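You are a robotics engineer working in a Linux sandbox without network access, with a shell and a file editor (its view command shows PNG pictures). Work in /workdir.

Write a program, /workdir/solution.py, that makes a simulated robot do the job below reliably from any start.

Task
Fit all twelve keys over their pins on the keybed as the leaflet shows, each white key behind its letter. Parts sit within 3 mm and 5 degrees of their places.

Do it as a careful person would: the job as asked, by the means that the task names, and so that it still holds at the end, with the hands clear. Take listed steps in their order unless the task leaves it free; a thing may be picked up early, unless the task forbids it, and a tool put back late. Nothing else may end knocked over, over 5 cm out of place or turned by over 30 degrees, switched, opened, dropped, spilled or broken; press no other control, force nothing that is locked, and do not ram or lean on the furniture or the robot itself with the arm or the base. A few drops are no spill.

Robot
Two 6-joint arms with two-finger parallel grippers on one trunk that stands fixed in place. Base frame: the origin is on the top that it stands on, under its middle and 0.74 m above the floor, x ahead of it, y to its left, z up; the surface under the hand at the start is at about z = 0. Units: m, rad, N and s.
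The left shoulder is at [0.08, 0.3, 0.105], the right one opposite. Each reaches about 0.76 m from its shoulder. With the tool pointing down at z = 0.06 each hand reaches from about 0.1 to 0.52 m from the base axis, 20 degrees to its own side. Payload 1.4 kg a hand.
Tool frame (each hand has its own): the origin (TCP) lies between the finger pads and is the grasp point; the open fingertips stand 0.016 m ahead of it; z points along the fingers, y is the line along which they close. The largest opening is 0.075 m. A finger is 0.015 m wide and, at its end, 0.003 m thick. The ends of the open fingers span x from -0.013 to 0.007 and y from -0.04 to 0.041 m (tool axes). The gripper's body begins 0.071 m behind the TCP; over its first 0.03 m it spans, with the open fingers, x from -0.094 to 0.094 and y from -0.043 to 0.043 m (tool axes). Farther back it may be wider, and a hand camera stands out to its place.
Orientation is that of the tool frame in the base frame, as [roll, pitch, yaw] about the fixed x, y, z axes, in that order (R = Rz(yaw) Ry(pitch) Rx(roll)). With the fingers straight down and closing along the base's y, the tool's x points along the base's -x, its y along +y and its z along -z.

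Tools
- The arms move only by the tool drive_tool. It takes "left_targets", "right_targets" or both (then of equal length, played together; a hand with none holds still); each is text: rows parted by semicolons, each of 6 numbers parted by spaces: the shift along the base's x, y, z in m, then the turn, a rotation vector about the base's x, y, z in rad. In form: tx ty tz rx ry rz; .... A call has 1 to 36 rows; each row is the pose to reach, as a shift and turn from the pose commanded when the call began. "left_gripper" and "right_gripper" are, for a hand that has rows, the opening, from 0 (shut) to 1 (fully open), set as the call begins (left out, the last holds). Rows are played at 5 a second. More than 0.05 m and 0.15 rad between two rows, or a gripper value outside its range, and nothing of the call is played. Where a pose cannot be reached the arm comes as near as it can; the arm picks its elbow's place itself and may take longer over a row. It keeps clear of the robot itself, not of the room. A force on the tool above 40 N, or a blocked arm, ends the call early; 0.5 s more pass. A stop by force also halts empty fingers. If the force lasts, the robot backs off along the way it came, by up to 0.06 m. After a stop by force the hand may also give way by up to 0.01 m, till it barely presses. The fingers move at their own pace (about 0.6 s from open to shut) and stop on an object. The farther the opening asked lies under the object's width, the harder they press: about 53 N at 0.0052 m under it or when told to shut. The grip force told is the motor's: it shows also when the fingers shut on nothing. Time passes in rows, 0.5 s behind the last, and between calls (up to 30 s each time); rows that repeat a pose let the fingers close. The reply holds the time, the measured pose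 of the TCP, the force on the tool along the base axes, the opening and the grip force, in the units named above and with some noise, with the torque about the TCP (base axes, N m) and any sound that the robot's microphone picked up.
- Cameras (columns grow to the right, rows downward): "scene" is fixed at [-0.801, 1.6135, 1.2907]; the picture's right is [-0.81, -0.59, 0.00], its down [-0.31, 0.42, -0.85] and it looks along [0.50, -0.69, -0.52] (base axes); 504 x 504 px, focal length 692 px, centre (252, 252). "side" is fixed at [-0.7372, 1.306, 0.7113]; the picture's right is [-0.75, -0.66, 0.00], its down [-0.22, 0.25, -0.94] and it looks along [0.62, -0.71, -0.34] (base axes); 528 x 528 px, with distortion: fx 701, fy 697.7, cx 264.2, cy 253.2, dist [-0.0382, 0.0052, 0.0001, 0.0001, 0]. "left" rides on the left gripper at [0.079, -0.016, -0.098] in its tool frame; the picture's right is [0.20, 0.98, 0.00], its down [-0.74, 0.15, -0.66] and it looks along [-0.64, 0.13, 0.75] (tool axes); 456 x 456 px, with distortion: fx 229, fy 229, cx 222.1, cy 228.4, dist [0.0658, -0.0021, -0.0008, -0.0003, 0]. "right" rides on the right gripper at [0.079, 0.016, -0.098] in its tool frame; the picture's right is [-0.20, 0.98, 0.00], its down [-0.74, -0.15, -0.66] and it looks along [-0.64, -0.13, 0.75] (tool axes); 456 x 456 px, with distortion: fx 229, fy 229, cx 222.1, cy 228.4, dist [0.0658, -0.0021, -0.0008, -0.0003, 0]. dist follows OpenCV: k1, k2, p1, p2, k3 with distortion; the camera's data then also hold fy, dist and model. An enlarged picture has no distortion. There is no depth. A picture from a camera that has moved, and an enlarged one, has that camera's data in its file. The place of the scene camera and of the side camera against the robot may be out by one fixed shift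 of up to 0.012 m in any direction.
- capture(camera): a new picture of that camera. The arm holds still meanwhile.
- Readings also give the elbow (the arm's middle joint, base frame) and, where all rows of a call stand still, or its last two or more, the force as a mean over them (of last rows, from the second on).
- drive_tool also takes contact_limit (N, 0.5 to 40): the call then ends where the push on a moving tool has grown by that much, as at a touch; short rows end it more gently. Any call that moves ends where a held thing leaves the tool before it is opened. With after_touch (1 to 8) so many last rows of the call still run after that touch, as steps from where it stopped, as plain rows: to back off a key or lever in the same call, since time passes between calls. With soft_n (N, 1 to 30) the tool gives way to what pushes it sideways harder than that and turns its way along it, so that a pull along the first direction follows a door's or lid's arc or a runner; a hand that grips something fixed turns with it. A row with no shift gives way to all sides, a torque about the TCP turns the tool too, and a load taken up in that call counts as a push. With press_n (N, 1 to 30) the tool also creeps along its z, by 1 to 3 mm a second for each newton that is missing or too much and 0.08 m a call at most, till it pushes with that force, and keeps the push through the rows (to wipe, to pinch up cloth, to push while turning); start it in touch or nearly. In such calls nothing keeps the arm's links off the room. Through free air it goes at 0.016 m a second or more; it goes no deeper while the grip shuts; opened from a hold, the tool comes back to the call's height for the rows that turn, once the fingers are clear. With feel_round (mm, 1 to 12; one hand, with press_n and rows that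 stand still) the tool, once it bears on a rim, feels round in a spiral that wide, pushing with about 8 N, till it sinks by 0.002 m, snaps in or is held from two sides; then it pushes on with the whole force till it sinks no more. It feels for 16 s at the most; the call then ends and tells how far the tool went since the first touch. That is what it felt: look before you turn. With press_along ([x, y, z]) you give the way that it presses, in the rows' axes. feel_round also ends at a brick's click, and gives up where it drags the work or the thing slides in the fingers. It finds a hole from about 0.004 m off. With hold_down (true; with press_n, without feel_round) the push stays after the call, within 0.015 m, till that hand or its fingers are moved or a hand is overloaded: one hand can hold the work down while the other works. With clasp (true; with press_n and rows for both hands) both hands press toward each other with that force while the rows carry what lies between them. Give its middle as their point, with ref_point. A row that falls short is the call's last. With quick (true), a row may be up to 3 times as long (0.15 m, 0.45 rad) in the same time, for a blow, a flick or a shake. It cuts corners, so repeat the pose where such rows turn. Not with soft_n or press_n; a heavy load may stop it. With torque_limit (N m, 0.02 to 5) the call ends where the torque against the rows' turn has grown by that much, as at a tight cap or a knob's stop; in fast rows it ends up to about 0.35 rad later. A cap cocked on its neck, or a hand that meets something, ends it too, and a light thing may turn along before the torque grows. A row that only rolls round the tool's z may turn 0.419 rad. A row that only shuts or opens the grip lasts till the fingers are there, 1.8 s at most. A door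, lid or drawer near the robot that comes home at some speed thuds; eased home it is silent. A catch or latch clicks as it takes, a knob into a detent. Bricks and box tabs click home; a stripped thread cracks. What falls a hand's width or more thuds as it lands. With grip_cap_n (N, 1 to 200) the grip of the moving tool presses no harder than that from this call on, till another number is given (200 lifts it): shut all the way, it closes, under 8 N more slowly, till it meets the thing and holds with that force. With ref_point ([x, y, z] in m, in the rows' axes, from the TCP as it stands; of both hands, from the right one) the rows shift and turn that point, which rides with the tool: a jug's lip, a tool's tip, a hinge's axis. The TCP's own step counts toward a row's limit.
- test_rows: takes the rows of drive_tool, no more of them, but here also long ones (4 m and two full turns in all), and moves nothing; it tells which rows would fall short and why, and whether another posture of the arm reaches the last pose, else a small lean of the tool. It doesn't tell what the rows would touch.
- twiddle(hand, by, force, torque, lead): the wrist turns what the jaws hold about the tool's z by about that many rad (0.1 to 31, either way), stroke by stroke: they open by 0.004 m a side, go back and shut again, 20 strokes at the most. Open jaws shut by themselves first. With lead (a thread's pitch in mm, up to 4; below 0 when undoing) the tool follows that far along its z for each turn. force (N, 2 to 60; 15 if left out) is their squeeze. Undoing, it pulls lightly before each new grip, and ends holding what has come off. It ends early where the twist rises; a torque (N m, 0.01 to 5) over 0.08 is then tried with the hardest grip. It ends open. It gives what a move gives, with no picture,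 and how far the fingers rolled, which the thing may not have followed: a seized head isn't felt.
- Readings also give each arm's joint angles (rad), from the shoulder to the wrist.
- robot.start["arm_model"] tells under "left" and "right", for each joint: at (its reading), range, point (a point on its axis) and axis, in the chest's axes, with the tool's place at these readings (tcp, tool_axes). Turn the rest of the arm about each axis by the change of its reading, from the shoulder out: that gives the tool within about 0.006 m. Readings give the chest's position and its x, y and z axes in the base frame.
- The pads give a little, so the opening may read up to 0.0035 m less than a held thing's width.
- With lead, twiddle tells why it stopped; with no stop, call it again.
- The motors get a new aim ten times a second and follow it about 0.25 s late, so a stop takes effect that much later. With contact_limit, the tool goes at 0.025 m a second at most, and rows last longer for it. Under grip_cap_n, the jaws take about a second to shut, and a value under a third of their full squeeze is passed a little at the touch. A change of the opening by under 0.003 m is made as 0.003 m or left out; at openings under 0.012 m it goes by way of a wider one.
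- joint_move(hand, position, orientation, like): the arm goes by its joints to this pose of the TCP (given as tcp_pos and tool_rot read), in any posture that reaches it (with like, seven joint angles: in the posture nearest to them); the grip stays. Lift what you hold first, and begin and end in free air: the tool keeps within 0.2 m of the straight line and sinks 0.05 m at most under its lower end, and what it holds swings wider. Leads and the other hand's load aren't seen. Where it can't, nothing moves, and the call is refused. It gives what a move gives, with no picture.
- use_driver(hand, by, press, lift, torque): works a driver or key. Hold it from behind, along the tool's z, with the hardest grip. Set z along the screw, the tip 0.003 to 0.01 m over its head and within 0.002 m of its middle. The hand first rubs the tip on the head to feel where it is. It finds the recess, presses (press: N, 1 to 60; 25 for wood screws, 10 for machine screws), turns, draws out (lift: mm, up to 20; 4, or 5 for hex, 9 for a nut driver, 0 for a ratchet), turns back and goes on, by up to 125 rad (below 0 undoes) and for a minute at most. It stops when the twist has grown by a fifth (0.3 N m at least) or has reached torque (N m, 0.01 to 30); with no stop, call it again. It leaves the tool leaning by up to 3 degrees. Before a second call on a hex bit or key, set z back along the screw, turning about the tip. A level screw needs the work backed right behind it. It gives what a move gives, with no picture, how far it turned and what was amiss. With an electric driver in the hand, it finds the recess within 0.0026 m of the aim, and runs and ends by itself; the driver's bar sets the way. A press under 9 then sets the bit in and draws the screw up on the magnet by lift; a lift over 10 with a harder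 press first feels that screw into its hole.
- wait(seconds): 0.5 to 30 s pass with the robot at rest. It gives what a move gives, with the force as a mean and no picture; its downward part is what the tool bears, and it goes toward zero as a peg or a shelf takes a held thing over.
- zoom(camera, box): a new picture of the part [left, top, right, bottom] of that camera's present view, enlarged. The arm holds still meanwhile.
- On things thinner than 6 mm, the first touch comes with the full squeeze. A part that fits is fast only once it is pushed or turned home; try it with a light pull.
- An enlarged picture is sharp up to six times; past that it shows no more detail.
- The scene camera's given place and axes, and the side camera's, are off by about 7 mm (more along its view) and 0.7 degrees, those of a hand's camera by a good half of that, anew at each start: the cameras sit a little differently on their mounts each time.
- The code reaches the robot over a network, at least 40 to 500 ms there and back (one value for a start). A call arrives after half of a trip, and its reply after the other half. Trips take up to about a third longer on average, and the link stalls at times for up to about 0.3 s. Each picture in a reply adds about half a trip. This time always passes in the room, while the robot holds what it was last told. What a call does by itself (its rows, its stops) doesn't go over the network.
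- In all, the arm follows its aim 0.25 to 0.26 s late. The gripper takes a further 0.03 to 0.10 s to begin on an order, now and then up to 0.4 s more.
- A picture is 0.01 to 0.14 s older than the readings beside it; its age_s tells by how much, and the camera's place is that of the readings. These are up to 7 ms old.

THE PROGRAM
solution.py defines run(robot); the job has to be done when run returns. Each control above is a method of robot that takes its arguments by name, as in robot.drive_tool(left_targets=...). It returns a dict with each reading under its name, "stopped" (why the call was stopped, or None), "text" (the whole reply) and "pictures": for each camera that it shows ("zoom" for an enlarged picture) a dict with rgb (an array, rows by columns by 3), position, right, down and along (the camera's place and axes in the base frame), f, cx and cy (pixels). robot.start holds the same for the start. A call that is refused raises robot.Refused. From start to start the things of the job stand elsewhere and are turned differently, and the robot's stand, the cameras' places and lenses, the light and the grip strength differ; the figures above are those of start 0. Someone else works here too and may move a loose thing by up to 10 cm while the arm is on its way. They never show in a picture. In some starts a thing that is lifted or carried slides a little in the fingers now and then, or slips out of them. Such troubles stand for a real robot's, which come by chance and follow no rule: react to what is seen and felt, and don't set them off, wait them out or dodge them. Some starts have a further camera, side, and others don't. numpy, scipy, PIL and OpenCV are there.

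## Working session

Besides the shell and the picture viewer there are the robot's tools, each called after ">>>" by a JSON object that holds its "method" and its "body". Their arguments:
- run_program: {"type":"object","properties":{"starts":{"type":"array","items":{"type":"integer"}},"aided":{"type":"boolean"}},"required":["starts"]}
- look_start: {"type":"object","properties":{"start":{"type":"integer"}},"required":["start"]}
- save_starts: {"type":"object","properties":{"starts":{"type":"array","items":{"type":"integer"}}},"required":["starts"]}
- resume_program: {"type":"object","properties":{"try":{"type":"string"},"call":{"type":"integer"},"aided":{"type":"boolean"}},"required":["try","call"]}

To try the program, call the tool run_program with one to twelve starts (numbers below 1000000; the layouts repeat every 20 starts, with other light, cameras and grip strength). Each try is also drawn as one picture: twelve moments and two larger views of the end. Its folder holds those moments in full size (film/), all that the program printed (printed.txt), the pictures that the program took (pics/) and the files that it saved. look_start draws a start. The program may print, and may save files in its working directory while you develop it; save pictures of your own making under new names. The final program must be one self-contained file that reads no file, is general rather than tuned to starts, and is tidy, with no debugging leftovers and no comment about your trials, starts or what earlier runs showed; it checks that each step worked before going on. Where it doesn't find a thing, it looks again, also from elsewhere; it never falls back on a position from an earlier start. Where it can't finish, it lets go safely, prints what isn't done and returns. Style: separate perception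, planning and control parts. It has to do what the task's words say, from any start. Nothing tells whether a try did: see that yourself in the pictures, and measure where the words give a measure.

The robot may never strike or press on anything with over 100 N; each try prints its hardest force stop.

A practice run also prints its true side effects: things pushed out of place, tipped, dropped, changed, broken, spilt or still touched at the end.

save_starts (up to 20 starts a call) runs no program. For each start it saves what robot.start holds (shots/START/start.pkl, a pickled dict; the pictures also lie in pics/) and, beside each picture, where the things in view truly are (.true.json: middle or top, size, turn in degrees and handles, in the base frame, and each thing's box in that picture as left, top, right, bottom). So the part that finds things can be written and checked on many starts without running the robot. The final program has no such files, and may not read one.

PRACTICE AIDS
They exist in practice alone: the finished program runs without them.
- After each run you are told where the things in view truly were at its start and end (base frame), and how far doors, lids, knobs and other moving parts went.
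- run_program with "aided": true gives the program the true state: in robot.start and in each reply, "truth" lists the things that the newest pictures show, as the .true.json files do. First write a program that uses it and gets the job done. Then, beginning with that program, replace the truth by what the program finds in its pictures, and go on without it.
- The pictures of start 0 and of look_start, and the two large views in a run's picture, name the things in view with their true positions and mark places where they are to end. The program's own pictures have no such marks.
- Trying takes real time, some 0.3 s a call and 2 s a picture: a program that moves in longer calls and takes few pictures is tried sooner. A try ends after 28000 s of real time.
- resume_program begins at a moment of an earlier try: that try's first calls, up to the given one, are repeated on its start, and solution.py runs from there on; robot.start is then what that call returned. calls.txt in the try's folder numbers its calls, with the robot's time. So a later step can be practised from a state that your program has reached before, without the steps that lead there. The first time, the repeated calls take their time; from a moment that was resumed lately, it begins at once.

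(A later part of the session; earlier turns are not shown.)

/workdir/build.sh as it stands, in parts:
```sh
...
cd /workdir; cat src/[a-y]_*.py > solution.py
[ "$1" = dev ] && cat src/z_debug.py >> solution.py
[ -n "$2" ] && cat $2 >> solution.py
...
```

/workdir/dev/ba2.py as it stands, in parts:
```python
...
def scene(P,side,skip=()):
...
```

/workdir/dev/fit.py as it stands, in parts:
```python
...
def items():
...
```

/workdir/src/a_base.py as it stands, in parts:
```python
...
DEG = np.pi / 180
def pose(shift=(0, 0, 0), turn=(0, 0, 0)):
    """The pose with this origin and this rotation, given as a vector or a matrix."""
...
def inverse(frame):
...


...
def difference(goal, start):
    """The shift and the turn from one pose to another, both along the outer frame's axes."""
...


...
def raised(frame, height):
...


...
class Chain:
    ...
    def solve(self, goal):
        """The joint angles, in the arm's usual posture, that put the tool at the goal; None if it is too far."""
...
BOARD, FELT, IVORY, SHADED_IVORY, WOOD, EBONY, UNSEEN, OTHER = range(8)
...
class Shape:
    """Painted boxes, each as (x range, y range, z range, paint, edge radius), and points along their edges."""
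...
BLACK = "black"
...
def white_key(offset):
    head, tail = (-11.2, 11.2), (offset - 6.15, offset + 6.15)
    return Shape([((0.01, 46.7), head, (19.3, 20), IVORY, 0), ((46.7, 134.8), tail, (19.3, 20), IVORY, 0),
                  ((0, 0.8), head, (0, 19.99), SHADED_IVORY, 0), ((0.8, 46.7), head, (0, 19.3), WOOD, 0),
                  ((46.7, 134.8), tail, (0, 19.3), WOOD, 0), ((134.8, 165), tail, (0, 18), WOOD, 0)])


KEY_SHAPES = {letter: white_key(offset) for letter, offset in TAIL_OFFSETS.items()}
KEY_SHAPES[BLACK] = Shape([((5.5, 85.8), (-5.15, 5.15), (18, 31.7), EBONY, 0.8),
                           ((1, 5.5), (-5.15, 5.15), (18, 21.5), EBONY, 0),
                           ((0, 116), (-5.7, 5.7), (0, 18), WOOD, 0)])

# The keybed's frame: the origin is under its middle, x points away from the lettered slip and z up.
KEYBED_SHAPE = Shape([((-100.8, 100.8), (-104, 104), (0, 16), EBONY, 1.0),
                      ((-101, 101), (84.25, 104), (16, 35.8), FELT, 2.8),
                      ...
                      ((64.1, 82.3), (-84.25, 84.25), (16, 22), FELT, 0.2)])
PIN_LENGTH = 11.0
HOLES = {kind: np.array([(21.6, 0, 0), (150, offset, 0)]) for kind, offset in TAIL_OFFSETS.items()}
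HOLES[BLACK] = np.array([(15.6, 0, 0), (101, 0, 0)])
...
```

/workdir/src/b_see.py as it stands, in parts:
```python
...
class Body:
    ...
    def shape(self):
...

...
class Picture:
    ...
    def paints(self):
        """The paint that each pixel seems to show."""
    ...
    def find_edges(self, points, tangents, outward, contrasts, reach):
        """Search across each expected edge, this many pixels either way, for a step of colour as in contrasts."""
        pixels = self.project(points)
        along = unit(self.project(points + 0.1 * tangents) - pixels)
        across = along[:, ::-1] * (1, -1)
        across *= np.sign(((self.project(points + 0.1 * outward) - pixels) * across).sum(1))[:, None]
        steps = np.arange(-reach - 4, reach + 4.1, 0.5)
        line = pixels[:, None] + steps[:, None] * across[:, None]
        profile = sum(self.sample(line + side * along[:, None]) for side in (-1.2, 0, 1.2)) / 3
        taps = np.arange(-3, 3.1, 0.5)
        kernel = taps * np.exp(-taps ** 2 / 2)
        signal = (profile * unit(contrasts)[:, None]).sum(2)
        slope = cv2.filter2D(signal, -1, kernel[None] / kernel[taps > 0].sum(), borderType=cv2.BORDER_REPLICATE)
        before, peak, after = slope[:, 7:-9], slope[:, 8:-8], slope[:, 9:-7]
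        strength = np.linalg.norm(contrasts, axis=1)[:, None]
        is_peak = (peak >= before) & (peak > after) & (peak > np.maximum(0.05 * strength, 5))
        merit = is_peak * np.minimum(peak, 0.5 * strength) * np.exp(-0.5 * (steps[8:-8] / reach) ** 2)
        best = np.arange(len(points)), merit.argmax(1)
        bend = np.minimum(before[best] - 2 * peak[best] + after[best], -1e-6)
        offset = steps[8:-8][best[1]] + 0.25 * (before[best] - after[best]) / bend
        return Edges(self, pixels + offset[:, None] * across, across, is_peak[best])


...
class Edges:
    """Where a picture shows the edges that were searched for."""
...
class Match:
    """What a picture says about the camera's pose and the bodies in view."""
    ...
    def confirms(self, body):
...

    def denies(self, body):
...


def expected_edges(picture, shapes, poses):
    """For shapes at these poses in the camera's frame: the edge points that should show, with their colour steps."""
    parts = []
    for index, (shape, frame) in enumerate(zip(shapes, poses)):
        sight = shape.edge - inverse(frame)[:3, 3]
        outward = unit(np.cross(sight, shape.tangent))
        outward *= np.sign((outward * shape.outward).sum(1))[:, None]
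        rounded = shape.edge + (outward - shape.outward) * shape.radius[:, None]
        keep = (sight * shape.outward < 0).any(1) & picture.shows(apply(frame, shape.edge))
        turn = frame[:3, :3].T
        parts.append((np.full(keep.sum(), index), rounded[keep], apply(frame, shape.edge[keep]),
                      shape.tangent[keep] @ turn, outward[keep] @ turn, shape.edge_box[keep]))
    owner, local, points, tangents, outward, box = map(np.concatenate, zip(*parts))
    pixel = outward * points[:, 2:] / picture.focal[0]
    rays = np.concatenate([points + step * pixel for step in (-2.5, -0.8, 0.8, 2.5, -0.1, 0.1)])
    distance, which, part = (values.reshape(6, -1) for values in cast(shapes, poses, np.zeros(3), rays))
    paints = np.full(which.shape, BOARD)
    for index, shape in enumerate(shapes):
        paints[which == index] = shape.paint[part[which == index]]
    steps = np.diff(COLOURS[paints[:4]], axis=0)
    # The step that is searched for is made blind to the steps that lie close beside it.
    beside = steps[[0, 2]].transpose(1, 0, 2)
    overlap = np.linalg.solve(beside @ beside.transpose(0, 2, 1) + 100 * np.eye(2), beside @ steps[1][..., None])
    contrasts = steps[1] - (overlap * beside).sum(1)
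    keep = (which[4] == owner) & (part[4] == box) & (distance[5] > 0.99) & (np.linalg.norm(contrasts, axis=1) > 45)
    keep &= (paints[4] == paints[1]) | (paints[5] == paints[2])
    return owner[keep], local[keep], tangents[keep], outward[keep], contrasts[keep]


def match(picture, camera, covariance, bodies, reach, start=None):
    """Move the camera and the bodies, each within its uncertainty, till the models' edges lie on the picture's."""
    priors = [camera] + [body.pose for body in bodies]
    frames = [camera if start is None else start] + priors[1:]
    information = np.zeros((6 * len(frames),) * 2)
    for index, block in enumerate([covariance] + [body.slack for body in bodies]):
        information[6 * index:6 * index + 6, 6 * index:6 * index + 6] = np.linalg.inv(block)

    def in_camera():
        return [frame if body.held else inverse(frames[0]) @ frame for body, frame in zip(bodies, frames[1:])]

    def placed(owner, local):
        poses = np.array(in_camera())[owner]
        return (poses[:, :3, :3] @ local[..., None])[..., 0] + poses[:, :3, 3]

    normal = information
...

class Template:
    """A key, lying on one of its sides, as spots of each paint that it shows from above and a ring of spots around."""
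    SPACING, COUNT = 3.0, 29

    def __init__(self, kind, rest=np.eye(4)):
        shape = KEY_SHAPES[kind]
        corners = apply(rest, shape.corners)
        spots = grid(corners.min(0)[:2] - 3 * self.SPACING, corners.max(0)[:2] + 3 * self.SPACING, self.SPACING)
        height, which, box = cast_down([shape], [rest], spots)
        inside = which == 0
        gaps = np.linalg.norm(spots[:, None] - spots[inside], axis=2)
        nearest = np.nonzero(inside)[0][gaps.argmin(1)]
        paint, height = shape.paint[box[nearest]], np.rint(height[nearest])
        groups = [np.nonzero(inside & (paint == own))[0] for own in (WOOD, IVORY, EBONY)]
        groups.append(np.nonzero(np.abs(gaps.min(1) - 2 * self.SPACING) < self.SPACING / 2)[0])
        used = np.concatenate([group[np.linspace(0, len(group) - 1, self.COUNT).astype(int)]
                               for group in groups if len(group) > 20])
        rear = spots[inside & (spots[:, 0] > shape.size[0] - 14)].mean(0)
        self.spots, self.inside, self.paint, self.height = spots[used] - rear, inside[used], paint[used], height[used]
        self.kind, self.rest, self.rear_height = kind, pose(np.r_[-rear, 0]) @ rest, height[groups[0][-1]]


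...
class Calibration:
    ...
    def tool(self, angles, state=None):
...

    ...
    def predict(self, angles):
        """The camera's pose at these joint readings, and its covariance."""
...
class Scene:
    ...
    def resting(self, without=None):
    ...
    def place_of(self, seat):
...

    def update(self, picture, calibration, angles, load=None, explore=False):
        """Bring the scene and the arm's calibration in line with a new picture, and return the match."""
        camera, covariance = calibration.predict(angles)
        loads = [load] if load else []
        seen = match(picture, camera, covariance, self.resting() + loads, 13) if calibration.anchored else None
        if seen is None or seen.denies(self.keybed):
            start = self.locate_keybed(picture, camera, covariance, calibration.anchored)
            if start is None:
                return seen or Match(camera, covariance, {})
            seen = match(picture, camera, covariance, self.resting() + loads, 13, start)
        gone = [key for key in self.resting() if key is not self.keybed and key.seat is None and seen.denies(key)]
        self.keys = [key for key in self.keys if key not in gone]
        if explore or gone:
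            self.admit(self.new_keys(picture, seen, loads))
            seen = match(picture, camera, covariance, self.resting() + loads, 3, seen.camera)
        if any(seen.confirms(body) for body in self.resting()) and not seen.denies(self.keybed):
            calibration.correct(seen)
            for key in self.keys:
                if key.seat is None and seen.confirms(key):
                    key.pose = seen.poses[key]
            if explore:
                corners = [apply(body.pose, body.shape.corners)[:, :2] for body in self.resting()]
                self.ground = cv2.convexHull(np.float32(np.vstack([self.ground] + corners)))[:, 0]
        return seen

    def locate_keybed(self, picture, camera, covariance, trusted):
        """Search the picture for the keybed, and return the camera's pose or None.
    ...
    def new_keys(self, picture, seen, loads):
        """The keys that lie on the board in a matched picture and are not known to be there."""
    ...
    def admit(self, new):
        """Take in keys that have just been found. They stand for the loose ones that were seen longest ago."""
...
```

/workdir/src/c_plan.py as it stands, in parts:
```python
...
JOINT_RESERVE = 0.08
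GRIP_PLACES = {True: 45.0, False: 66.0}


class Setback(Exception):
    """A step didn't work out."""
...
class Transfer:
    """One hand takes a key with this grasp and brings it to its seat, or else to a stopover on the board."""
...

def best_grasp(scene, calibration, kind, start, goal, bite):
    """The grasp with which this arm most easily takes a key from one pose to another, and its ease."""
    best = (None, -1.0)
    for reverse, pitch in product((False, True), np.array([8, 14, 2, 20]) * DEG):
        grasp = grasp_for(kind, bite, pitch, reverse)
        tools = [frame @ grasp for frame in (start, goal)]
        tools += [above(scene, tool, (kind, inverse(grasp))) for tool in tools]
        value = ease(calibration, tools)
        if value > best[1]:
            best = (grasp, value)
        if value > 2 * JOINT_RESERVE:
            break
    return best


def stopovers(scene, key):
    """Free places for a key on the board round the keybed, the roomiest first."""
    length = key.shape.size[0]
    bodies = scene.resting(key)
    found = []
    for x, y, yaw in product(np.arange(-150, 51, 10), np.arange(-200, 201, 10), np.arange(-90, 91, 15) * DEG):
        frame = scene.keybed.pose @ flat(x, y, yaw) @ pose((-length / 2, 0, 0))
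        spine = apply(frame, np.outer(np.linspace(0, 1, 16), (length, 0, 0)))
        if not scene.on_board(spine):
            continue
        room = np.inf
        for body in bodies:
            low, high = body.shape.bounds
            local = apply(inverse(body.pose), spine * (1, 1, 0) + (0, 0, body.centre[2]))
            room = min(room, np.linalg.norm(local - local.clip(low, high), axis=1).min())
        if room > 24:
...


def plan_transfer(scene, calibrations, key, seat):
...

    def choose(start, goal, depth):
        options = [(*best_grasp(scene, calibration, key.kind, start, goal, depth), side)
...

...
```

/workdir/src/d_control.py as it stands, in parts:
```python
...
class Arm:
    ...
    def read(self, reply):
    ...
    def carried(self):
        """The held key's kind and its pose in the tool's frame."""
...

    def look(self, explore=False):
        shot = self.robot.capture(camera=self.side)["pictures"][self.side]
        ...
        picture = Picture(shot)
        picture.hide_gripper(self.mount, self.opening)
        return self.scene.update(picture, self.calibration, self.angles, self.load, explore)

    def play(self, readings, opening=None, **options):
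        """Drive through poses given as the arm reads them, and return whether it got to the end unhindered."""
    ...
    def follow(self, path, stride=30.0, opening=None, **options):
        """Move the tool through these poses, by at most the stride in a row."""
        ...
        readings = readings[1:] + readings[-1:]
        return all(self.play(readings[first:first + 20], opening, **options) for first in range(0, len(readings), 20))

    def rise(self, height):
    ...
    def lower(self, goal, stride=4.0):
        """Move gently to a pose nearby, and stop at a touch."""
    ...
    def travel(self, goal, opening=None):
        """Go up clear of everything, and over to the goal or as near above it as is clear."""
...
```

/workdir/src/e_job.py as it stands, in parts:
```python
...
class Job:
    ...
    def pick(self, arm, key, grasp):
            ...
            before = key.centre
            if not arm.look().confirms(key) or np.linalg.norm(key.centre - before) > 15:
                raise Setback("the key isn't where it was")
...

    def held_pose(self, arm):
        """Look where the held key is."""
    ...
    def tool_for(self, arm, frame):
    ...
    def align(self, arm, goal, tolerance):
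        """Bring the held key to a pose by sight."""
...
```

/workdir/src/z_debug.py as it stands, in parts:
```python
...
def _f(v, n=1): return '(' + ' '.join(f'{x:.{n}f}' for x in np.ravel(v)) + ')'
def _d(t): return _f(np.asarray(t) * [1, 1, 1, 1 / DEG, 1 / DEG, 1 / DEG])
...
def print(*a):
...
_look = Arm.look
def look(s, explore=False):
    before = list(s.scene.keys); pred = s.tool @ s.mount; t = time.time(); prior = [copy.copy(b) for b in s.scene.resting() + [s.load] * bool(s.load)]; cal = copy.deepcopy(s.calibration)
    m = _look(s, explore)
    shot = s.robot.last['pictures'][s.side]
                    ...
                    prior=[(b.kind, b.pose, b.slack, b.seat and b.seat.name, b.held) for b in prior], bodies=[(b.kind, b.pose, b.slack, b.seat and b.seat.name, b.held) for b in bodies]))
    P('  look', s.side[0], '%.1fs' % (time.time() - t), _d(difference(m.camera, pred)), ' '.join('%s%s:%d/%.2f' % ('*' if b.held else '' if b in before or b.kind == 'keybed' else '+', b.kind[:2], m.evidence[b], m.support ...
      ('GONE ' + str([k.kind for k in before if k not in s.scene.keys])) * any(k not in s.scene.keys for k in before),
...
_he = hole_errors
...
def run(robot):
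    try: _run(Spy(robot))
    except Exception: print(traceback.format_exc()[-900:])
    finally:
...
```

```bash
cd /workdir && python - <<'E'
a=open('src/a_base.py').read()
i=a.index('KEYBED_SHAPE = '); j=a.index('PIN_LENGTH')
a=a[:i]+'''KEYBED_SHAPE = Shape([((-100.7, 100.9), (-104, 104), (0, 15.8), EBONY, 1.2),
                      ((-101, 101), (84.2, 104), (15.8, 35.6), FELT, 2.8),
                      ((-101, 101), (-104, -84.2), (15.8, 35.6), FELT, 2.8),
                      ((-101, -79.1), (-84.2, 84.2), (15.8, 27.7), FELT, 0.7),
                      ((91.1, 101.2), (-84.2, 84.2), (15.8, 34), FELT, 2.5),
                      ((-64, -46), (-84.2, 84.2), (15.8, 21.9), FELT, 0.4),
                      ((-21, -3), (-84.2, 84.2), (15.8, 21.9), FELT, 0.4),
                      ((64.1, 82.1), (-84.2, 84.2), (15.8, 21.9), FELT, 0.4)])
'''+a[j:]
i=a.index('    return Shape([((0.01, 46.7)'); j=a.index('KEY_SHAPES = ')
a=a[:i]+'''    return Shape([((0.01, 46.7), head, (19.1, 19.6), IVORY, 0), ((46.7, 134.8), tail, (19.1, 19.6), IVORY, 0),
                  ((0, 0.9), head, (0, 19.59), SHADED_IVORY, 0), ((0.9, 46.7), head, (0, 19.1), WOOD, 0),
                  ((46.7, 134.8), tail, (0, 19.1), WOOD, 0), ((134.8, 165), tail, (0, 18), WOOD, 0.2)])


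'''+a[j:]
a=a.replace("(offset - 6.15, offset + 6.15)","(offset - 6.1, offset + 6.1)")
a=a.replace("(-5.15, 5.15), (18, 31.7), EBONY, 0.8","(-5.2, 5.2), (17.9, 31.6), EBONY, 0.5").replace("(-5.15, 5.15), (18, 21.5)","(-5.2, 5.2), (17.9, 21.5)").replace("(-5.7, 5.7), (0, 18)","(-5.55, 5.55), (0, 17.9)")
open('src/a_base.py','w').write(a)
b=open('src/b_see.py').read()
b=b.replace('''        return Edges(self, pixels + offset[:, None] * across, across, is_peak[best])
''','''        # Blur makes the brighter side of an edge look a little wider than it is.
        inner, middle, outer = (profile[best[0], best[1] + index].mean(1) for index in (4, 8, 12))
        offset += 0.16 * np.clip((outer - inner) / (middle + 10), -1.5, 1.5)
        return Edges(self, pixels + offset[:, None] * across, across, is_peak[best])
''')
b=b.replace('''    keep &= (paints[4] == paints[1]) | (paints[5] == paints[2])
''','''    keep &= ((paints[4] == paints[1]) | (paints[5] == paints[2])) & ~np.isin(paints[1:3], (IVORY, SHADED_IVORY)).all(0)
''')
# retries
b=b.replace('''class Template:''','''def rematch(picture, camera, covariance, bodies, seen, doubtful):
    """A better match, if starting from elsewhere gives one, for a body whose edges were only partly found."""
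    if seen.evidence.get(doubtful, 0) < 40 or seen.support[doubtful] > 0.8:
        return seen
    if doubtful.kind == "keybed":
        starts = [({None: pose(sign * 9 * axis) @ camera}, 13) for axis in np.eye(3) for sign in (1, -1)]
    else:
        changes = [pose((shift, 0, 0)) for shift in (0, 4, -4, 8, -8, 12, -12)]
        if doubtful.held:
            pivot = pose((GRIP_PLACES[doubtful.kind == BLACK], 0, doubtful.shape.size[2] - 5))
            changes += [pivot @ pose((0, 0, drop), (0, pitch * DEG, 0)) @ inverse(pivot)
                        for drop, pitch in product((0, -4), (0, 5, -5, 11, -11, 18, -18))]
        starts = [({None: seen.camera, **seen.poses, doubtful: doubtful.pose @ change}, 5) for change in changes]
    for start, reach in starts:
        other = match(picture, camera, covariance, bodies, reach, start)
        if other.evidence.get(doubtful, 0) >= 40 and other.support[doubtful] > seen.support[doubtful]:
            seen = other
        if seen.support[doubtful] > 0.85:
            break
    return seen


class Template:''')
b=b.replace('''def match(picture, camera, covariance, bodies, reach, start=None):
    """Move the camera and the bodies, each within its uncertainty, till the models' edges lie on the picture's."""
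    priors = [camera] + [body.pose for body in bodies]
    frames = [camera if start is None else start] + priors[1:]
''','''def match(picture, camera, covariance, bodies, reach, start=None):
    """Move the camera and the bodies, each within its uncertainty, till the models' edges lie on the picture's.

    The start may give other poses than the believed ones to begin with; the camera's stands under None.
    """
    priors = [camera] + [body.pose for body in bodies]
    frames = [(start or {}).get(body, prior) for body, prior in zip([None] + bodies, priors)]
''')
i=b.index('    def update(self'); j=b.index('        if any(seen.confirms(body) for body')
b=b[:i]+'''    def update(self, picture, calibration, angles, load=None, focus=None, explore=False):
        """Bring the scene and the arm's calibration in line with a new picture, and return the match."""
        camera, covariance = calibration.predict(angles)
        loads = [load] if load else []
        seen = Match(camera, covariance, {})
        if calibration.anchored:
            seen = match(picture, camera, covariance, self.resting() + loads, 13)
            seen = rematch(picture, camera, covariance, self.resting() + loads, seen, self.keybed)
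        if not calibration.anchored or seen.denies(self.keybed):
            start = self.locate_keybed(picture, camera, covariance, calibration.anchored)
            if start is None:
                return seen
            seen = match(picture, camera, covariance, self.resting() + loads, 13, {None: start})
        seen = rematch(picture, camera, covariance, self.resting() + loads, seen, load or focus)
        gone = [key for key in self.resting() if key is not self.keybed and key.seat is None and seen.denies(key)]
        self.keys = [key for key in self.keys if key not in gone]
        if explore or gone:
            self.admit(self.new_keys(picture, seen, loads))
            seen = match(picture, camera, covariance, self.resting() + loads, 3, {None: seen.camera, **seen.poses})
'''+b[j:]
open('src/b_see.py','w').write(b)
c=open('src/c_plan.py').read()
c=c.replace("GRIP_PLACES = {True: 45.0, False: 66.0}\n","")
c=c.replace("def best_grasp(scene, calibration, kind, start, goal, bite):","def best_grasp(scene, calibration, kind, start, goal, bite, reverse):")
c=c.replace("    for reverse, pitch in product((False, True), np.array([8, 14, 2, 20]) * DEG):","    for pitch in np.array([8, 14, 2, 20]) * DEG:")
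i=c.index("    def choose(start"); 
c=c[:i]+'''    def choose(start, goal, depth, reverse=False):
        options = [(*best_grasp(scene, calibration, key.kind, start, goal, depth, reverse), side)
                   for side, calibration in calibrations.items()]
        grasp, value, side = max(options, key=lambda option: option[1])
        return Transfer(side, grasp) if value > JOINT_RESERVE else None

    direct = choose(key.pose, place, bite)
    if direct:
        return direct
    places = stopovers(scene, key)[:100]
    for reverse, stopover in product((False, True), places):
        first = choose(stopover, place, bite) and choose(key.pose, stopover, 10, reverse)
        if first:
            return replace(first, stopover=stopover)
    raise Setback(f"no hand can bring key {seat.name} to its seat")


'''
c=c.replace("np.arange(-90, 91, 15) * DEG","np.arange(-45, 46, 15) * DEG")
open('src/c_plan.py','w').write(c)
a=open('src/a_base.py').read()
a=a.replace("PIN_LENGTH = 11.0\n","GRIP_PLACES = {True: 45.0, False: 66.0}\nPIN_LENGTH = 11.0\n")
open('src/a_base.py','w').write(a)
d=open('src/d_control.py').read()
d=d.replace("def look(self, explore=False):","def look(self, focus=None, explore=False):").replace("self.load, explore)","self.load, focus, explore)")
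d=d.replace("        return all(self.play(readings[first:first + 20], opening, **options) for first in range(0, len(readings), 20))",
"        return all(self.play(part, opening, **options) for part in np.array_split(readings, 1 + len(readings) // 34))")
open('src/d_control.py','w').write(d)
e=open('src/e_job.py').read()
e=e.replace("arm.look().confirms(key)","arm.look(key).confirms(key)")
open('src/e_job.py','w').write(e)
z=open('src/z_debug.py').read()
z=z.replace("def look(s, explore=False):","def look(s, focus=None, explore=False):").replace("_look(s, explore)","_look(s, focus, explore)").replace("(b.held or b not in before","(b.held or b is focus or b not in before").replace("format_exc()[-900:]","format_exc()[-400:]")
open('src/z_debug.py','w').write(z)
E
cat > exp/e6.py <<'E'
def insert(self, arm, seat):
    kind, place = seat.kind, self.scene.place_of(seat)
    arm.travel(self.tool_for(arm, place))
    rs=np.random.default_rng(int(arm.mount[0,3]*1e4)%1000)
    self.align(arm, raised(place, 24), 1.0)
    for i in range(16):
        r=1.0+.15*i; a=i*np.pi/2+(np.pi/4 if rs.random()<.25 else 0)
        goal=place@pose((r*np.cos(a),r*np.sin(a),0))
        if goal[1,3]>place[1,3]+2: goal[1,3]=place[1,3]+2
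        for j in range(3):
            arm.follow([self.tool_for(arm, raised(goal,19)),self.tool_for(arm, raised(goal,14.5))],3.0)
            f=self.held_pose(arm); e0=-_he(kind,f,place)
            if np.abs(_he(kind,f,goal)[:,:2]).max()<.7: break
        c0=arm.carried[1]
        ok=arm.lower(raised(arm.calibration.tool(arm.chain.solve(arm.command)), -e0[:,2].mean()+4), 2.5); rep=arm.robot.last
        e1=-_he(kind,self.held_pose(arm),place)
        print(_f(e0),'->',_f(e1),'F',_f(rep['left_wrist_force'],0),'' if ok else 'STOP','slid',_d(difference(arm.carried[1],c0))if np.abs(difference(arm.carried[1],c0)[:3]).max()>.5 else '')
        arm.rise(19-e1[:,2].min())
    raise RuntimeError('end')
Job.insert=insert
E
./build.sh dev exp/e6.py; python dev/t9.py | cut -c1-150
```

```text
1321 solution.py
C [385. 318.  10.] left pitch 8 bite 7.4 None ease 0.33 0.42 route 0.33 27 0.3s
D [ 330. -178.   10.] right pitch 8 bite 10.0 (array([192., -39.]), -15) ease 0.43 0.41 route 0.40 29 3.0s
D [272. -60.  10.] left pitch 8 bite 10.0 None ease 0.29 0.39 route 0.29 12 0.2s
E [220. 318.  10.] left pitch 8 bite 10.0 None ease 0.26 0.36 route 0.26 29 0.3s
F [ 440. -178.   10.] right pitch 20 bite 5.5 None ease 0.34 0.20 route 0.19 29 0.3s
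G [495. 318.  10.] left pitch 2 bite 10.0 None ease 0.16 0.17 route 0.16 29 0.3s
A [330. 318.  10.] left pitch 8 bite 10.0 None ease 0.37 0.25 route 0.25 30 0.2s
B [ 275. -178.   10.] right pitch 8 bite 7.4 None ease 0.43 0.20 route 0.20 23 0.2s
C sharp [275. 294.  16.] left pitch 8 bite 10.0 None ease 0.32 0.31 route 0.31 26 0.3s
D sharp [440. 294.  16.] left pitch 8 bite 10.0 None ease 0.24 0.23 route 0.17 27 0.2s
F sharp [ 385. -154.   16.] right pitch 20 bite 10.0 None ease 0.42 0.13 route 0.13 27 0.2s
G sharp [ 220. -154.   16.] right pitch 20 bite 10.0 None ease 0.48 0.21 route 0.21 23 0.2s
A sharp [ 495. -154.   16.] right pitch 20 bite 10.0 None ease 0.16 0.30 route 0.13 27 0.2s
C [385. 368.  10.] left pitch 8 bite 7.4 None ease 0.30 0.45 route 0.30 27 0.2s
D [ 330. -128.   10.] right pitch 8 bite 10.0 (array([192.,  11.]), -15) ease 0.43 0.36 route 0.36 29 2.5s
D [272. -10.  10.] left pitch 8 bite 10.0 None ease 0.39 0.43 route 0.39 12 0.1s
E [220. 368.  10.] left pitch 2 bite 10.0 None ease 0.23 0.28 route 0.23 30 0.2s
F [ 440. -128.   10.] right pitch 8 bite 5.5 (array([192.,  11.]), -15) ease 0.28 0.35 route 0.27 30 2.6s
F [272. -10.  10.] left pitch 8 bite 5.5 None ease 0.37 0.38 route 0.37 10 0.1s
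G [495. 368.  10.] left pitch 2 bite 10.0 None ease 0.15 0.24 route 0.15 29 0.2s
A [330. 368.  10.] left pitch 8 bite 10.0 None ease 0.26 0.33 route 0.26 31 0.2s
B [ 275. -128.   10.] right pitch 14 bite 7.4 None ease 0.51 0.19 route 0.19 23 0.1s
C sharp [275. 344.  16.] left pitch 8 bite 10.0 None ease 0.29 0.35 route 0.29 27 0.2s
D sharp [440. 344.  16.] left pitch 8 bite 10.0 None ease 0.22 0.28 route 0.19 27 0.2s
F sharp [ 385. -104.   16.] right pitch 8 bite 10.0 (array([254., -20.]), 0) ease 0.31 0.35 route 0.29 24 19.9s
F sharp [312. -20.  16.] left pitch 8 bite 10.0 None ease 0.25 0.29 route 0.25 10 0.2s
G sharp [ 220. -104.   16.] right pitch 8 bite 10.0 (array([194., -80.]), 0) ease 0.43 0.43 route 0.42 21 3.5s
G sharp [252. -80.  16.] left pitch 8 bite 10.0 None ease 0.20 0.20 route 0.20 13 0.1s
A sharp [ 495. -104.   16.] right pitch 20 bite 10.0 (array([194., -80.]), 0) ease 0.13 0.55 route 0.13 28 3.5s
A sharp [252. -80.  16.] left pitch 14 bite 10.0 None ease 0.27 0.30 route 0.27 12 0.1s
```

>>> {"method": "run_program", "body": {"starts": [2,3,4]}}

```text
start 2: the program ran to its end; ended at 241 s after 161 calls; force stops 0; side effects: keys c is still touched; picture: runs/009_start2/film.png
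truly, at the start (base frame, m): white piano key middle [0.385, 0.318, 0.022], turned -180.0 degrees; white piano key middle [0.33, -0.178, 0.022], turned 0.0 degrees; white piano key middle [0.22, 0.318, 0.022], turned -180.0 degrees; white piano key middle [0.44, -0.178, 0.022], turned 0.0 degrees; white piano key middle [0.495, 0.318, 0.022], turned -180.0 degrees; white piano key middle [0.33, 0.318, 0.022], turned -180.0 degrees; white piano key middle [0.275, -0.178, 0.022], turned 0.0 degrees; black piano key middle [0.275, 0.293, 0.028], turned -180.0 degrees; black piano key middle [0.44, 0.293, 0.028], turned -180.0 degrees; black piano key middle [0.22, -0.153, 0.028], turned 0.0 degrees; black piano key middle [0.385, -0.153, 0.028], turned 0.0 degrees; black piano key middle [0.495, -0.153, 0.028], turned 0.0 degrees; keybed frame middle [0.382, 0.07, 0.03], turned -90.0 degrees; keybed kit board middle [0.345, 0.07, 0.006], turned -90.0 degrees; keybed leaflet middle [0.63, 0.07, 0.133], turned -90.0 degrees; address label middle [0.32, -0.66, 0.075], turned -90.0 degrees
truly, at the end (base frame, m): white piano key middle [0.389, 0.138, 0.059], turned -90.0 degrees; white piano key middle [0.33, -0.178, 0.022], turned 0.0 degrees; white piano key middle [0.22, 0.317, 0.022], turned -180.0 degrees; white piano key middle [0.44, -0.178, 0.022], turned 0.0 degrees; white piano key middle [0.495, 0.317, 0.022], turned -180.0 degrees; white piano key middle [0.33, 0.317, 0.022], turned -180.0 degrees; white piano key middle [0.275, -0.178, 0.022], turned 0.0 degrees; black piano key middle [0.275, 0.293, 0.028], turned -180.0 degrees; black piano key middle [0.44, 0.293, 0.028], turned -180.0 degrees; black piano key middle [0.22, -0.153, 0.028], turned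 0.0 degrees; black piano key middle [0.385, -0.153, 0.028], turned 0.0 degrees; black piano key middle [0.495, -0.153, 0.028], turned 0.0 degrees; keybed frame middle [0.382, 0.07, 0.03], turned -90.0 degrees; keybed kit board middle [0.345, 0.07, 0.006], turned -90.0 degrees; keybed leaflet middle [0.63, 0.07, 0.133], turned -90.0 degrees; address label middle [0.32, -0.66, 0.075], turned -90.0 degrees
[43] (2.5 1.8 14.8 2.5 1.9 15.1) -> (3.0 1.3 10.5 3.0 1.4 10.7) F (4 0 4)  slid 
[52] (1.4 1.0 12.6 1.4 1.1 13.0) -> (0.8 0.7 5.1 0.7 1.0 5.8) F (1 0 -0)  slid 
[61] (-0.9 -0.9 14.7 -0.9 -0.7 14.8) -> (-0.3 -0.3 9.6 -0.3 -0.3 10.6) F (3 -1 4)  slid 
[70] (0.9 -2.1 14.9 0.9 -2.1 15.2) -> (1.5 -2.4 10.7 1.5 -2.5 11.1) F (2 -0 4)  slid 
[79] (1.8 -0.5 13.5 1.9 -0.9 13.5) -> (0.8 0.8 5.4 0.8 0.6 5.5) F (0 -0 0)  slid 
[86] (0.7 1.9 13.2 0.7 2.0 12.8) -> (1.1 0.8 8.8 1.1 0.9 8.8) F (0 -1 0)  slid 
[93] (-1.6 0.2 15.1 -1.6 0.3 14.8) -> (-0.2 -0.2 9.3 -0.2 -0.5 10.6) F (3 -1 4)  slid 
[98] (1.9 -1.0 16.5 1.9 -1.5 18.1) -> (1.1 0.4 4.1 1.1 0.4 5.2) F (-0 0 1)  slid 
[107] (2.6 1.4 15.3 2.6 1.5 15.4) -> (1.0 0.6 6.0 1.0 0.7 5.7) F (0 -1 1)  slid 
[112] (0.2 1.4 13.3 0.2 1.6 12.9) -> (1.1 0.8 6.7 1.1 1.1 7.1) F (2 -1 0)  slid 
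[121] (-1.5 -1.3 14.4 -1.5 -1.4 14.3) -> (-2.1 -1.4 10.5 -2.1 -1.5 10.4) F (3 -1 6)  slid 
[130] (1.8 -3.6 14.8 1.8 -3.5 15.9) -> (1.8 -3.7 10.7 1.8 -3.6 12.1) F (2 1 5)  slid 
[137] (2.0 1.8 14.3 2.0 1.9 14.3) -> (3.2 1.4 10.4 3.2 1.5 11.7) F (2 -1 5)  slid 
[146] (0.2 2.4 12.8 0.2 2.2 12.4) -> (0.8 0.8 6.7 0.8 0.6 6.9) F (-1 -0 1)  slid 
[151] (-1.8 -2.3 14.5 -1.8 -2.9 14.1) -> (-2.3 -2.8 10.5 -2.2 -3.4 10.9) F (3 -1 5)  slid 
[160] (2.5 -1.8 14.0 2.5 -1.5 13.9) -> (2.7 -2.1 10.7 2.6 -2.0 10.7) F (2 -1 5)  slid 
[161]                                                                                                                                                                                           ~^^^^^^^^^^^^
  File "solution.py", line 1232, in fill
    return self.insert(arm, seat)
           ~~~~~~~~~~~^^^^^^^^^^^
  File "solution.py", line 1320, in insert
    raise RuntimeError('end')
RuntimeError: end

calls 161

start 3: the program ran to its end; ended at 216 s after 161 calls; force stops 0; side effects: keys c is still touched; picture: runs/009_start3/film.png
truly, at the start (base frame, m): white piano key middle [0.385, 0.318, 0.022], turned -180.0 degrees; white piano key middle [0.33, -0.178, 0.022], turned 0.0 degrees; white piano key middle [0.22, 0.318, 0.022], turned -180.0 degrees; white piano key middle [0.44, -0.178, 0.022], turned 0.0 degrees; white piano key middle [0.495, 0.318, 0.022], turned -180.0 degrees; white piano key middle [0.33, 0.318, 0.022], turned -180.0 degrees; white piano key middle [0.275, -0.178, 0.022], turned 0.0 degrees; black piano key middle [0.275, 0.293, 0.028], turned -180.0 degrees; black piano key middle [0.44, 0.293, 0.028], turned -180.0 degrees; black piano key middle [0.22, -0.153, 0.028], turned 0.0 degrees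; black piano key middle [0.385, -0.153, 0.028], turned 0.0 degrees; black piano key middle [0.495, -0.153, 0.028], turned 0.0 degrees; keybed frame middle [0.382, 0.07, 0.03], turned -90.0 degrees; keybed kit board middle [0.345, 0.07, 0.006], turned -90.0 degrees; keybed leaflet middle [0.63, 0.07, 0.133], turned -90.0 degrees; address label middle [0.32, -0.66, 0.075], turned -90.0 degrees
truly, at the end (base frame, m): white piano key middle [0.385, 0.137, 0.056], turned -90.0 degrees; white piano key middle [0.33, -0.178, 0.022], turned 0.0 degrees; white piano key middle [0.22, 0.317, 0.022], turned 180.0 degrees; white piano key middle [0.44, -0.178, 0.022], turned 0.0 degrees; white piano key middle [0.495, 0.317, 0.022], turned 180.0 degrees; white piano key middle [0.33, 0.317, 0.022], turned 180.0 degrees; white piano key middle [0.275, -0.178, 0.022], turned 0.0 degrees; black piano key middle [0.275, 0.293, 0.028], turned 180.0 degrees; black piano key middle [0.44, 0.293, 0.028], turned 180.0 degrees; black piano key middle [0.22, -0.153, 0.028], turned 0.0 degrees; black piano key middle [0.385, -0.153, 0.028], turned 0.0 degrees; black piano key middle [0.495, -0.153, 0.028], turned 0.0 degrees; keybed frame middle [0.382, 0.07, 0.03], turned -90.0 degrees; keybed kit board middle [0.345, 0.07, 0.006], turned -90.0 degrees; keybed leaflet middle [0.63, 0.07, 0.133], turned -90.0 degrees; address label middle [0.32, -0.66, 0.075], turned -90.0 degrees
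[37] (0.3 0.4 14.5 0.4 0.3 14.9) -> (0.9 0.7 6.3 0.9 0.7 7.1) F (-0 -0 0)  slid 
[42] (-0.2 1.7 12.7 -0.2 1.8 12.4) -> (0.5 0.8 5.7 0.5 0.8 6.2) F (1 -1 -0)  slid 
[51] (0.1 0.6 14.7 0.1 0.8 14.5) -> (0.1 0.5 5.3 0.1 0.7 6.0) F (1 -0 -0)  slid 
[60] (1.2 -1.4 15.6 1.2 -1.2 16.2) -> (-0.0 0.5 6.9 -0.0 0.5 7.3) F (2 -0 1)  slid 
[69] (1.5 0.7 14.4 1.6 0.0 14.7) -> (1.0 0.9 8.3 1.0 0.3 9.1) F (2 -2 3)  slid 
[78] (0.5 1.7 15.0 0.5 1.5 14.8) -> (0.8 0.7 5.3 0.8 0.7 5.6) F (-1 -0 0)  slid 
[87] (-1.9 1.0 14.2 -1.9 1.2 14.2) -> (-1.5 0.2 10.6 -1.5 0.3 10.4) F (4 -1 6)  slid 
[96] (-0.6 -2.6 13.9 -0.6 -2.8 14.1) -> (-0.4 -2.7 10.8 -0.4 -2.8 10.5) F (2 -2 4)  slid (0.1 0.0 -0.7 0.0 0.5 0.0)
[105] (2.0 1.3 13.8 2.0 1.2 13.9) -> (0.9 0.8 6.9 0.9 0.7 6.9) F (1 -1 2)  slid 
[114] (1.5 3.7 14.8 1.5 3.9 15.1) -> (1.5 3.7 13.8 1.5 3.9 13.6) F (3 -1 6)  slid (0.0 0.0 -0.9 -0.0 0.6 0.0)
[123] (-2.1 0.9 13.7 -2.1 1.0 13.7) -> (-2.0 0.8 10.6 -2.0 0.8 10.5) F (3 -1 4)  slid 
[130] (-0.0 -2.8 16.3 -0.0 -3.2 16.5) -> (0.5 -3.1 10.7 0.5 -3.5 10.5) F (2 -0 6)  slid 
[139] (2.8 -0.0 14.5 2.8 -0.2 14.1) -> (1.0 0.8 4.1 1.0 0.5 3.5) F (-0 -2 1)  slid 
[146] (0.3 2.4 14.4 0.3 2.2 14.5) -> (1.7 1.7 10.2 1.7 1.6 10.0) F (2 -2 2)  slid (0.0 0.0 -0.7 0.0 0.6 0.0)
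[155] (-2.6 -0.4 14.3 -2.6 -0.4 14.5) -> (-3.7 -0.1 10.7 -3.7 -0.0 10.5) F (2 -1 4)  slid 
[160] (0.5 -3.6 15.7 0.6 -3.8 16.4) -> (0.7 -3.7 10.7 0.7 -4.0 10.3) F (4 -2 6)  slid (0.0 0.0 -0.8 0.0 0.7 0.0)
[161]                                                                                                                                                                                           ~^^^^^^^^^^^^
  File "solution.py", line 1232, in fill
    return self.insert(arm, seat)
           ~~~~~~~~~~~^^^^^^^^^^^
  File "solution.py", line 1320, in insert
    raise RuntimeError('end')
RuntimeError: end

calls 161

start 4: the program ran to its end; ended at 204 s after 151 calls; force stops 0; side effects: keys c is still touched; picture: runs/009_start4/film.png
truly, at the start (base frame, m): white piano key middle [0.385, 0.318, 0.022], turned -180.0 degrees; white piano key middle [0.33, -0.178, 0.022], turned 0.0 degrees; white piano key middle [0.22, 0.318, 0.022], turned -180.0 degrees; white piano key middle [0.44, -0.178, 0.022], turned 0.0 degrees; white piano key middle [0.495, 0.318, 0.022], turned -180.0 degrees; white piano key middle [0.33, 0.318, 0.022], turned -180.0 degrees; white piano key middle [0.275, -0.178, 0.022], turned 0.0 degrees; black piano key middle [0.275, 0.293, 0.028], turned -180.0 degrees; black piano key middle [0.44, 0.293, 0.028], turned -180.0 degrees; black piano key middle [0.22, -0.153, 0.028], turned 0.0 degrees; black piano key middle [0.385, -0.153, 0.028], turned 0.0 degrees; black piano key middle [0.495, -0.153, 0.028], turned 0.0 degrees; keybed frame middle [0.382, 0.07, 0.03], turned -90.0 degrees; keybed kit board middle [0.345, 0.07, 0.006], turned -90.0 degrees; keybed leaflet middle [0.63, 0.07, 0.133], turned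 -90.0 degrees; address label middle [0.32, -0.66, 0.075], turned -90.0 degrees
truly, at the end (base frame, m): white piano key middle [0.39, 0.137, 0.056], turned -90.0 degrees; white piano key middle [0.33, -0.178, 0.022], turned 0.0 degrees; white piano key middle [0.22, 0.317, 0.022], turned 180.0 degrees; white piano key middle [0.44, -0.178, 0.022], turned 0.0 degrees; white piano key middle [0.495, 0.317, 0.022], turned 180.0 degrees; white piano key middle [0.33, 0.317, 0.022], turned 180.0 degrees; white piano key middle [0.275, -0.178, 0.022], turned 0.0 degrees; black piano key middle [0.275, 0.293, 0.028], turned 180.0 degrees; black piano key middle [0.44, 0.293, 0.028], turned 180.0 degrees; black piano key middle [0.22, -0.153, 0.028], turned 0.0 degrees; black piano key middle [0.385, -0.153, 0.028], turned 0.0 degrees; black piano key middle [0.495, -0.153, 0.028], turned 0.0 degrees; keybed frame middle [0.382, 0.07, 0.03], turned -90.0 degrees; keybed kit board middle [0.345, 0.07, 0.006], turned -90.0 degrees; keybed leaflet middle [0.63, 0.07, 0.133], turned -90.0 degrees; address label middle [0.32, -0.66, 0.075], turned -90.0 degrees
[41] (1.6 -0.2 17.3 1.6 -0.5 17.9) -> (0.6 0.6 4.9 0.6 0.4 5.3) F (-1 0 1)  slid 
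[46] (-0.4 1.0 13.4 -0.3 0.8 13.5) -> (-0.1 0.6 5.5 -0.1 0.5 6.1) F (2 -0 1)  slid 
[51] (-0.6 0.6 15.2 -0.6 0.4 15.7) -> (-0.2 0.5 5.8 -0.3 0.5 7.1) F (1 0 0)  slid 
[58] (0.1 -1.2 16.0 0.0 -0.9 16.2) -> (-0.2 0.3 5.4 -0.2 0.6 5.5) F (2 0 2)  slid 
[67] (1.8 -1.4 15.9 1.9 -1.7 16.0) -> (1.3 -0.7 10.2 1.3 -1.4 10.7) F (4 -2 4)  slid 
[76] (0.1 0.5 14.8 0.1 0.6 14.5) -> (-0.2 0.7 5.1 -0.2 0.8 5.2) F (0 -0 0)  slid 
[85] (-1.4 -1.6 16.2 -1.4 -1.4 16.3) -> (-1.2 -2.0 11.2 -1.2 -2.0 10.8) F (2 -0 5)  slid (0.1 0.0 -1.1 0.0 0.8 0.0)
[94] (2.1 -1.0 15.6 2.1 -1.4 16.2) -> (1.3 -0.5 10.0 1.3 -1.2 10.6) F (2 -1 6)  slid 
[101] (1.5 1.5 13.0 1.4 1.7 13.0) -> (0.8 0.8 5.7 0.7 1.2 5.7) F (0 -1 0)  slid 
[108] (0.6 2.0 14.6 0.5 2.5 14.3) -> (0.8 0.7 8.3 0.7 1.4 8.6) F (-3 1 1)  slid 
[115] (-2.2 0.2 14.6 -2.2 -0.2 14.7) -> (-0.1 0.1 8.2 -0.1 -0.9 10.6) F (1 0 4)  slid (-0.0 0.0 0.7 -0.0 -0.5 0.0)
[122] (-0.4 -2.2 15.8 -0.4 -2.0 16.4) -> (-0.6 -2.2 11.1 -0.6 -2.2 10.7) F (4 -1 6)  slid (0.0 0.0 -0.8 0.0 0.5 0.0)
[131] (2.8 -1.5 14.8 2.8 -1.5 14.4) -> (3.2 -1.0 10.8 3.2 -1.1 10.8) F (2 -1 6)  slid (0.0 0.0 -0.5 0.0 0.3 0.0)
[136] (-0.7 2.3 11.5 -0.7 2.3 10.4) -> (0.6 0.7 7.6 0.6 0.7 7.4) F (0 0 -0)  slid 
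[143] (-2.6 0.2 14.2 -2.5 -0.1 14.2) -> (-3.0 0.3 11.0 -3.0 -0.1 10.9) F (4 -1 5)  slid 
[150] (2.7 -2.7 16.9 2.7 -3.0 17.5) -> (3.2 -3.0 11.1 3.2 -3.3 10.9) F (4 -2 7)  slid (0.0 0.0 -0.7 0.0 0.5 0.0)
[151]                                                                                                                                                                                           ~^^^^^^^^^^^^
  File "solution.py", line 1232, in fill
    return self.insert(arm, seat)
           ~~~~~~~~~~~^^^^^^^^^^^
  File "solution.py", line 1320, in insert
    raise RuntimeError('end')
RuntimeError: end

calls 151
```

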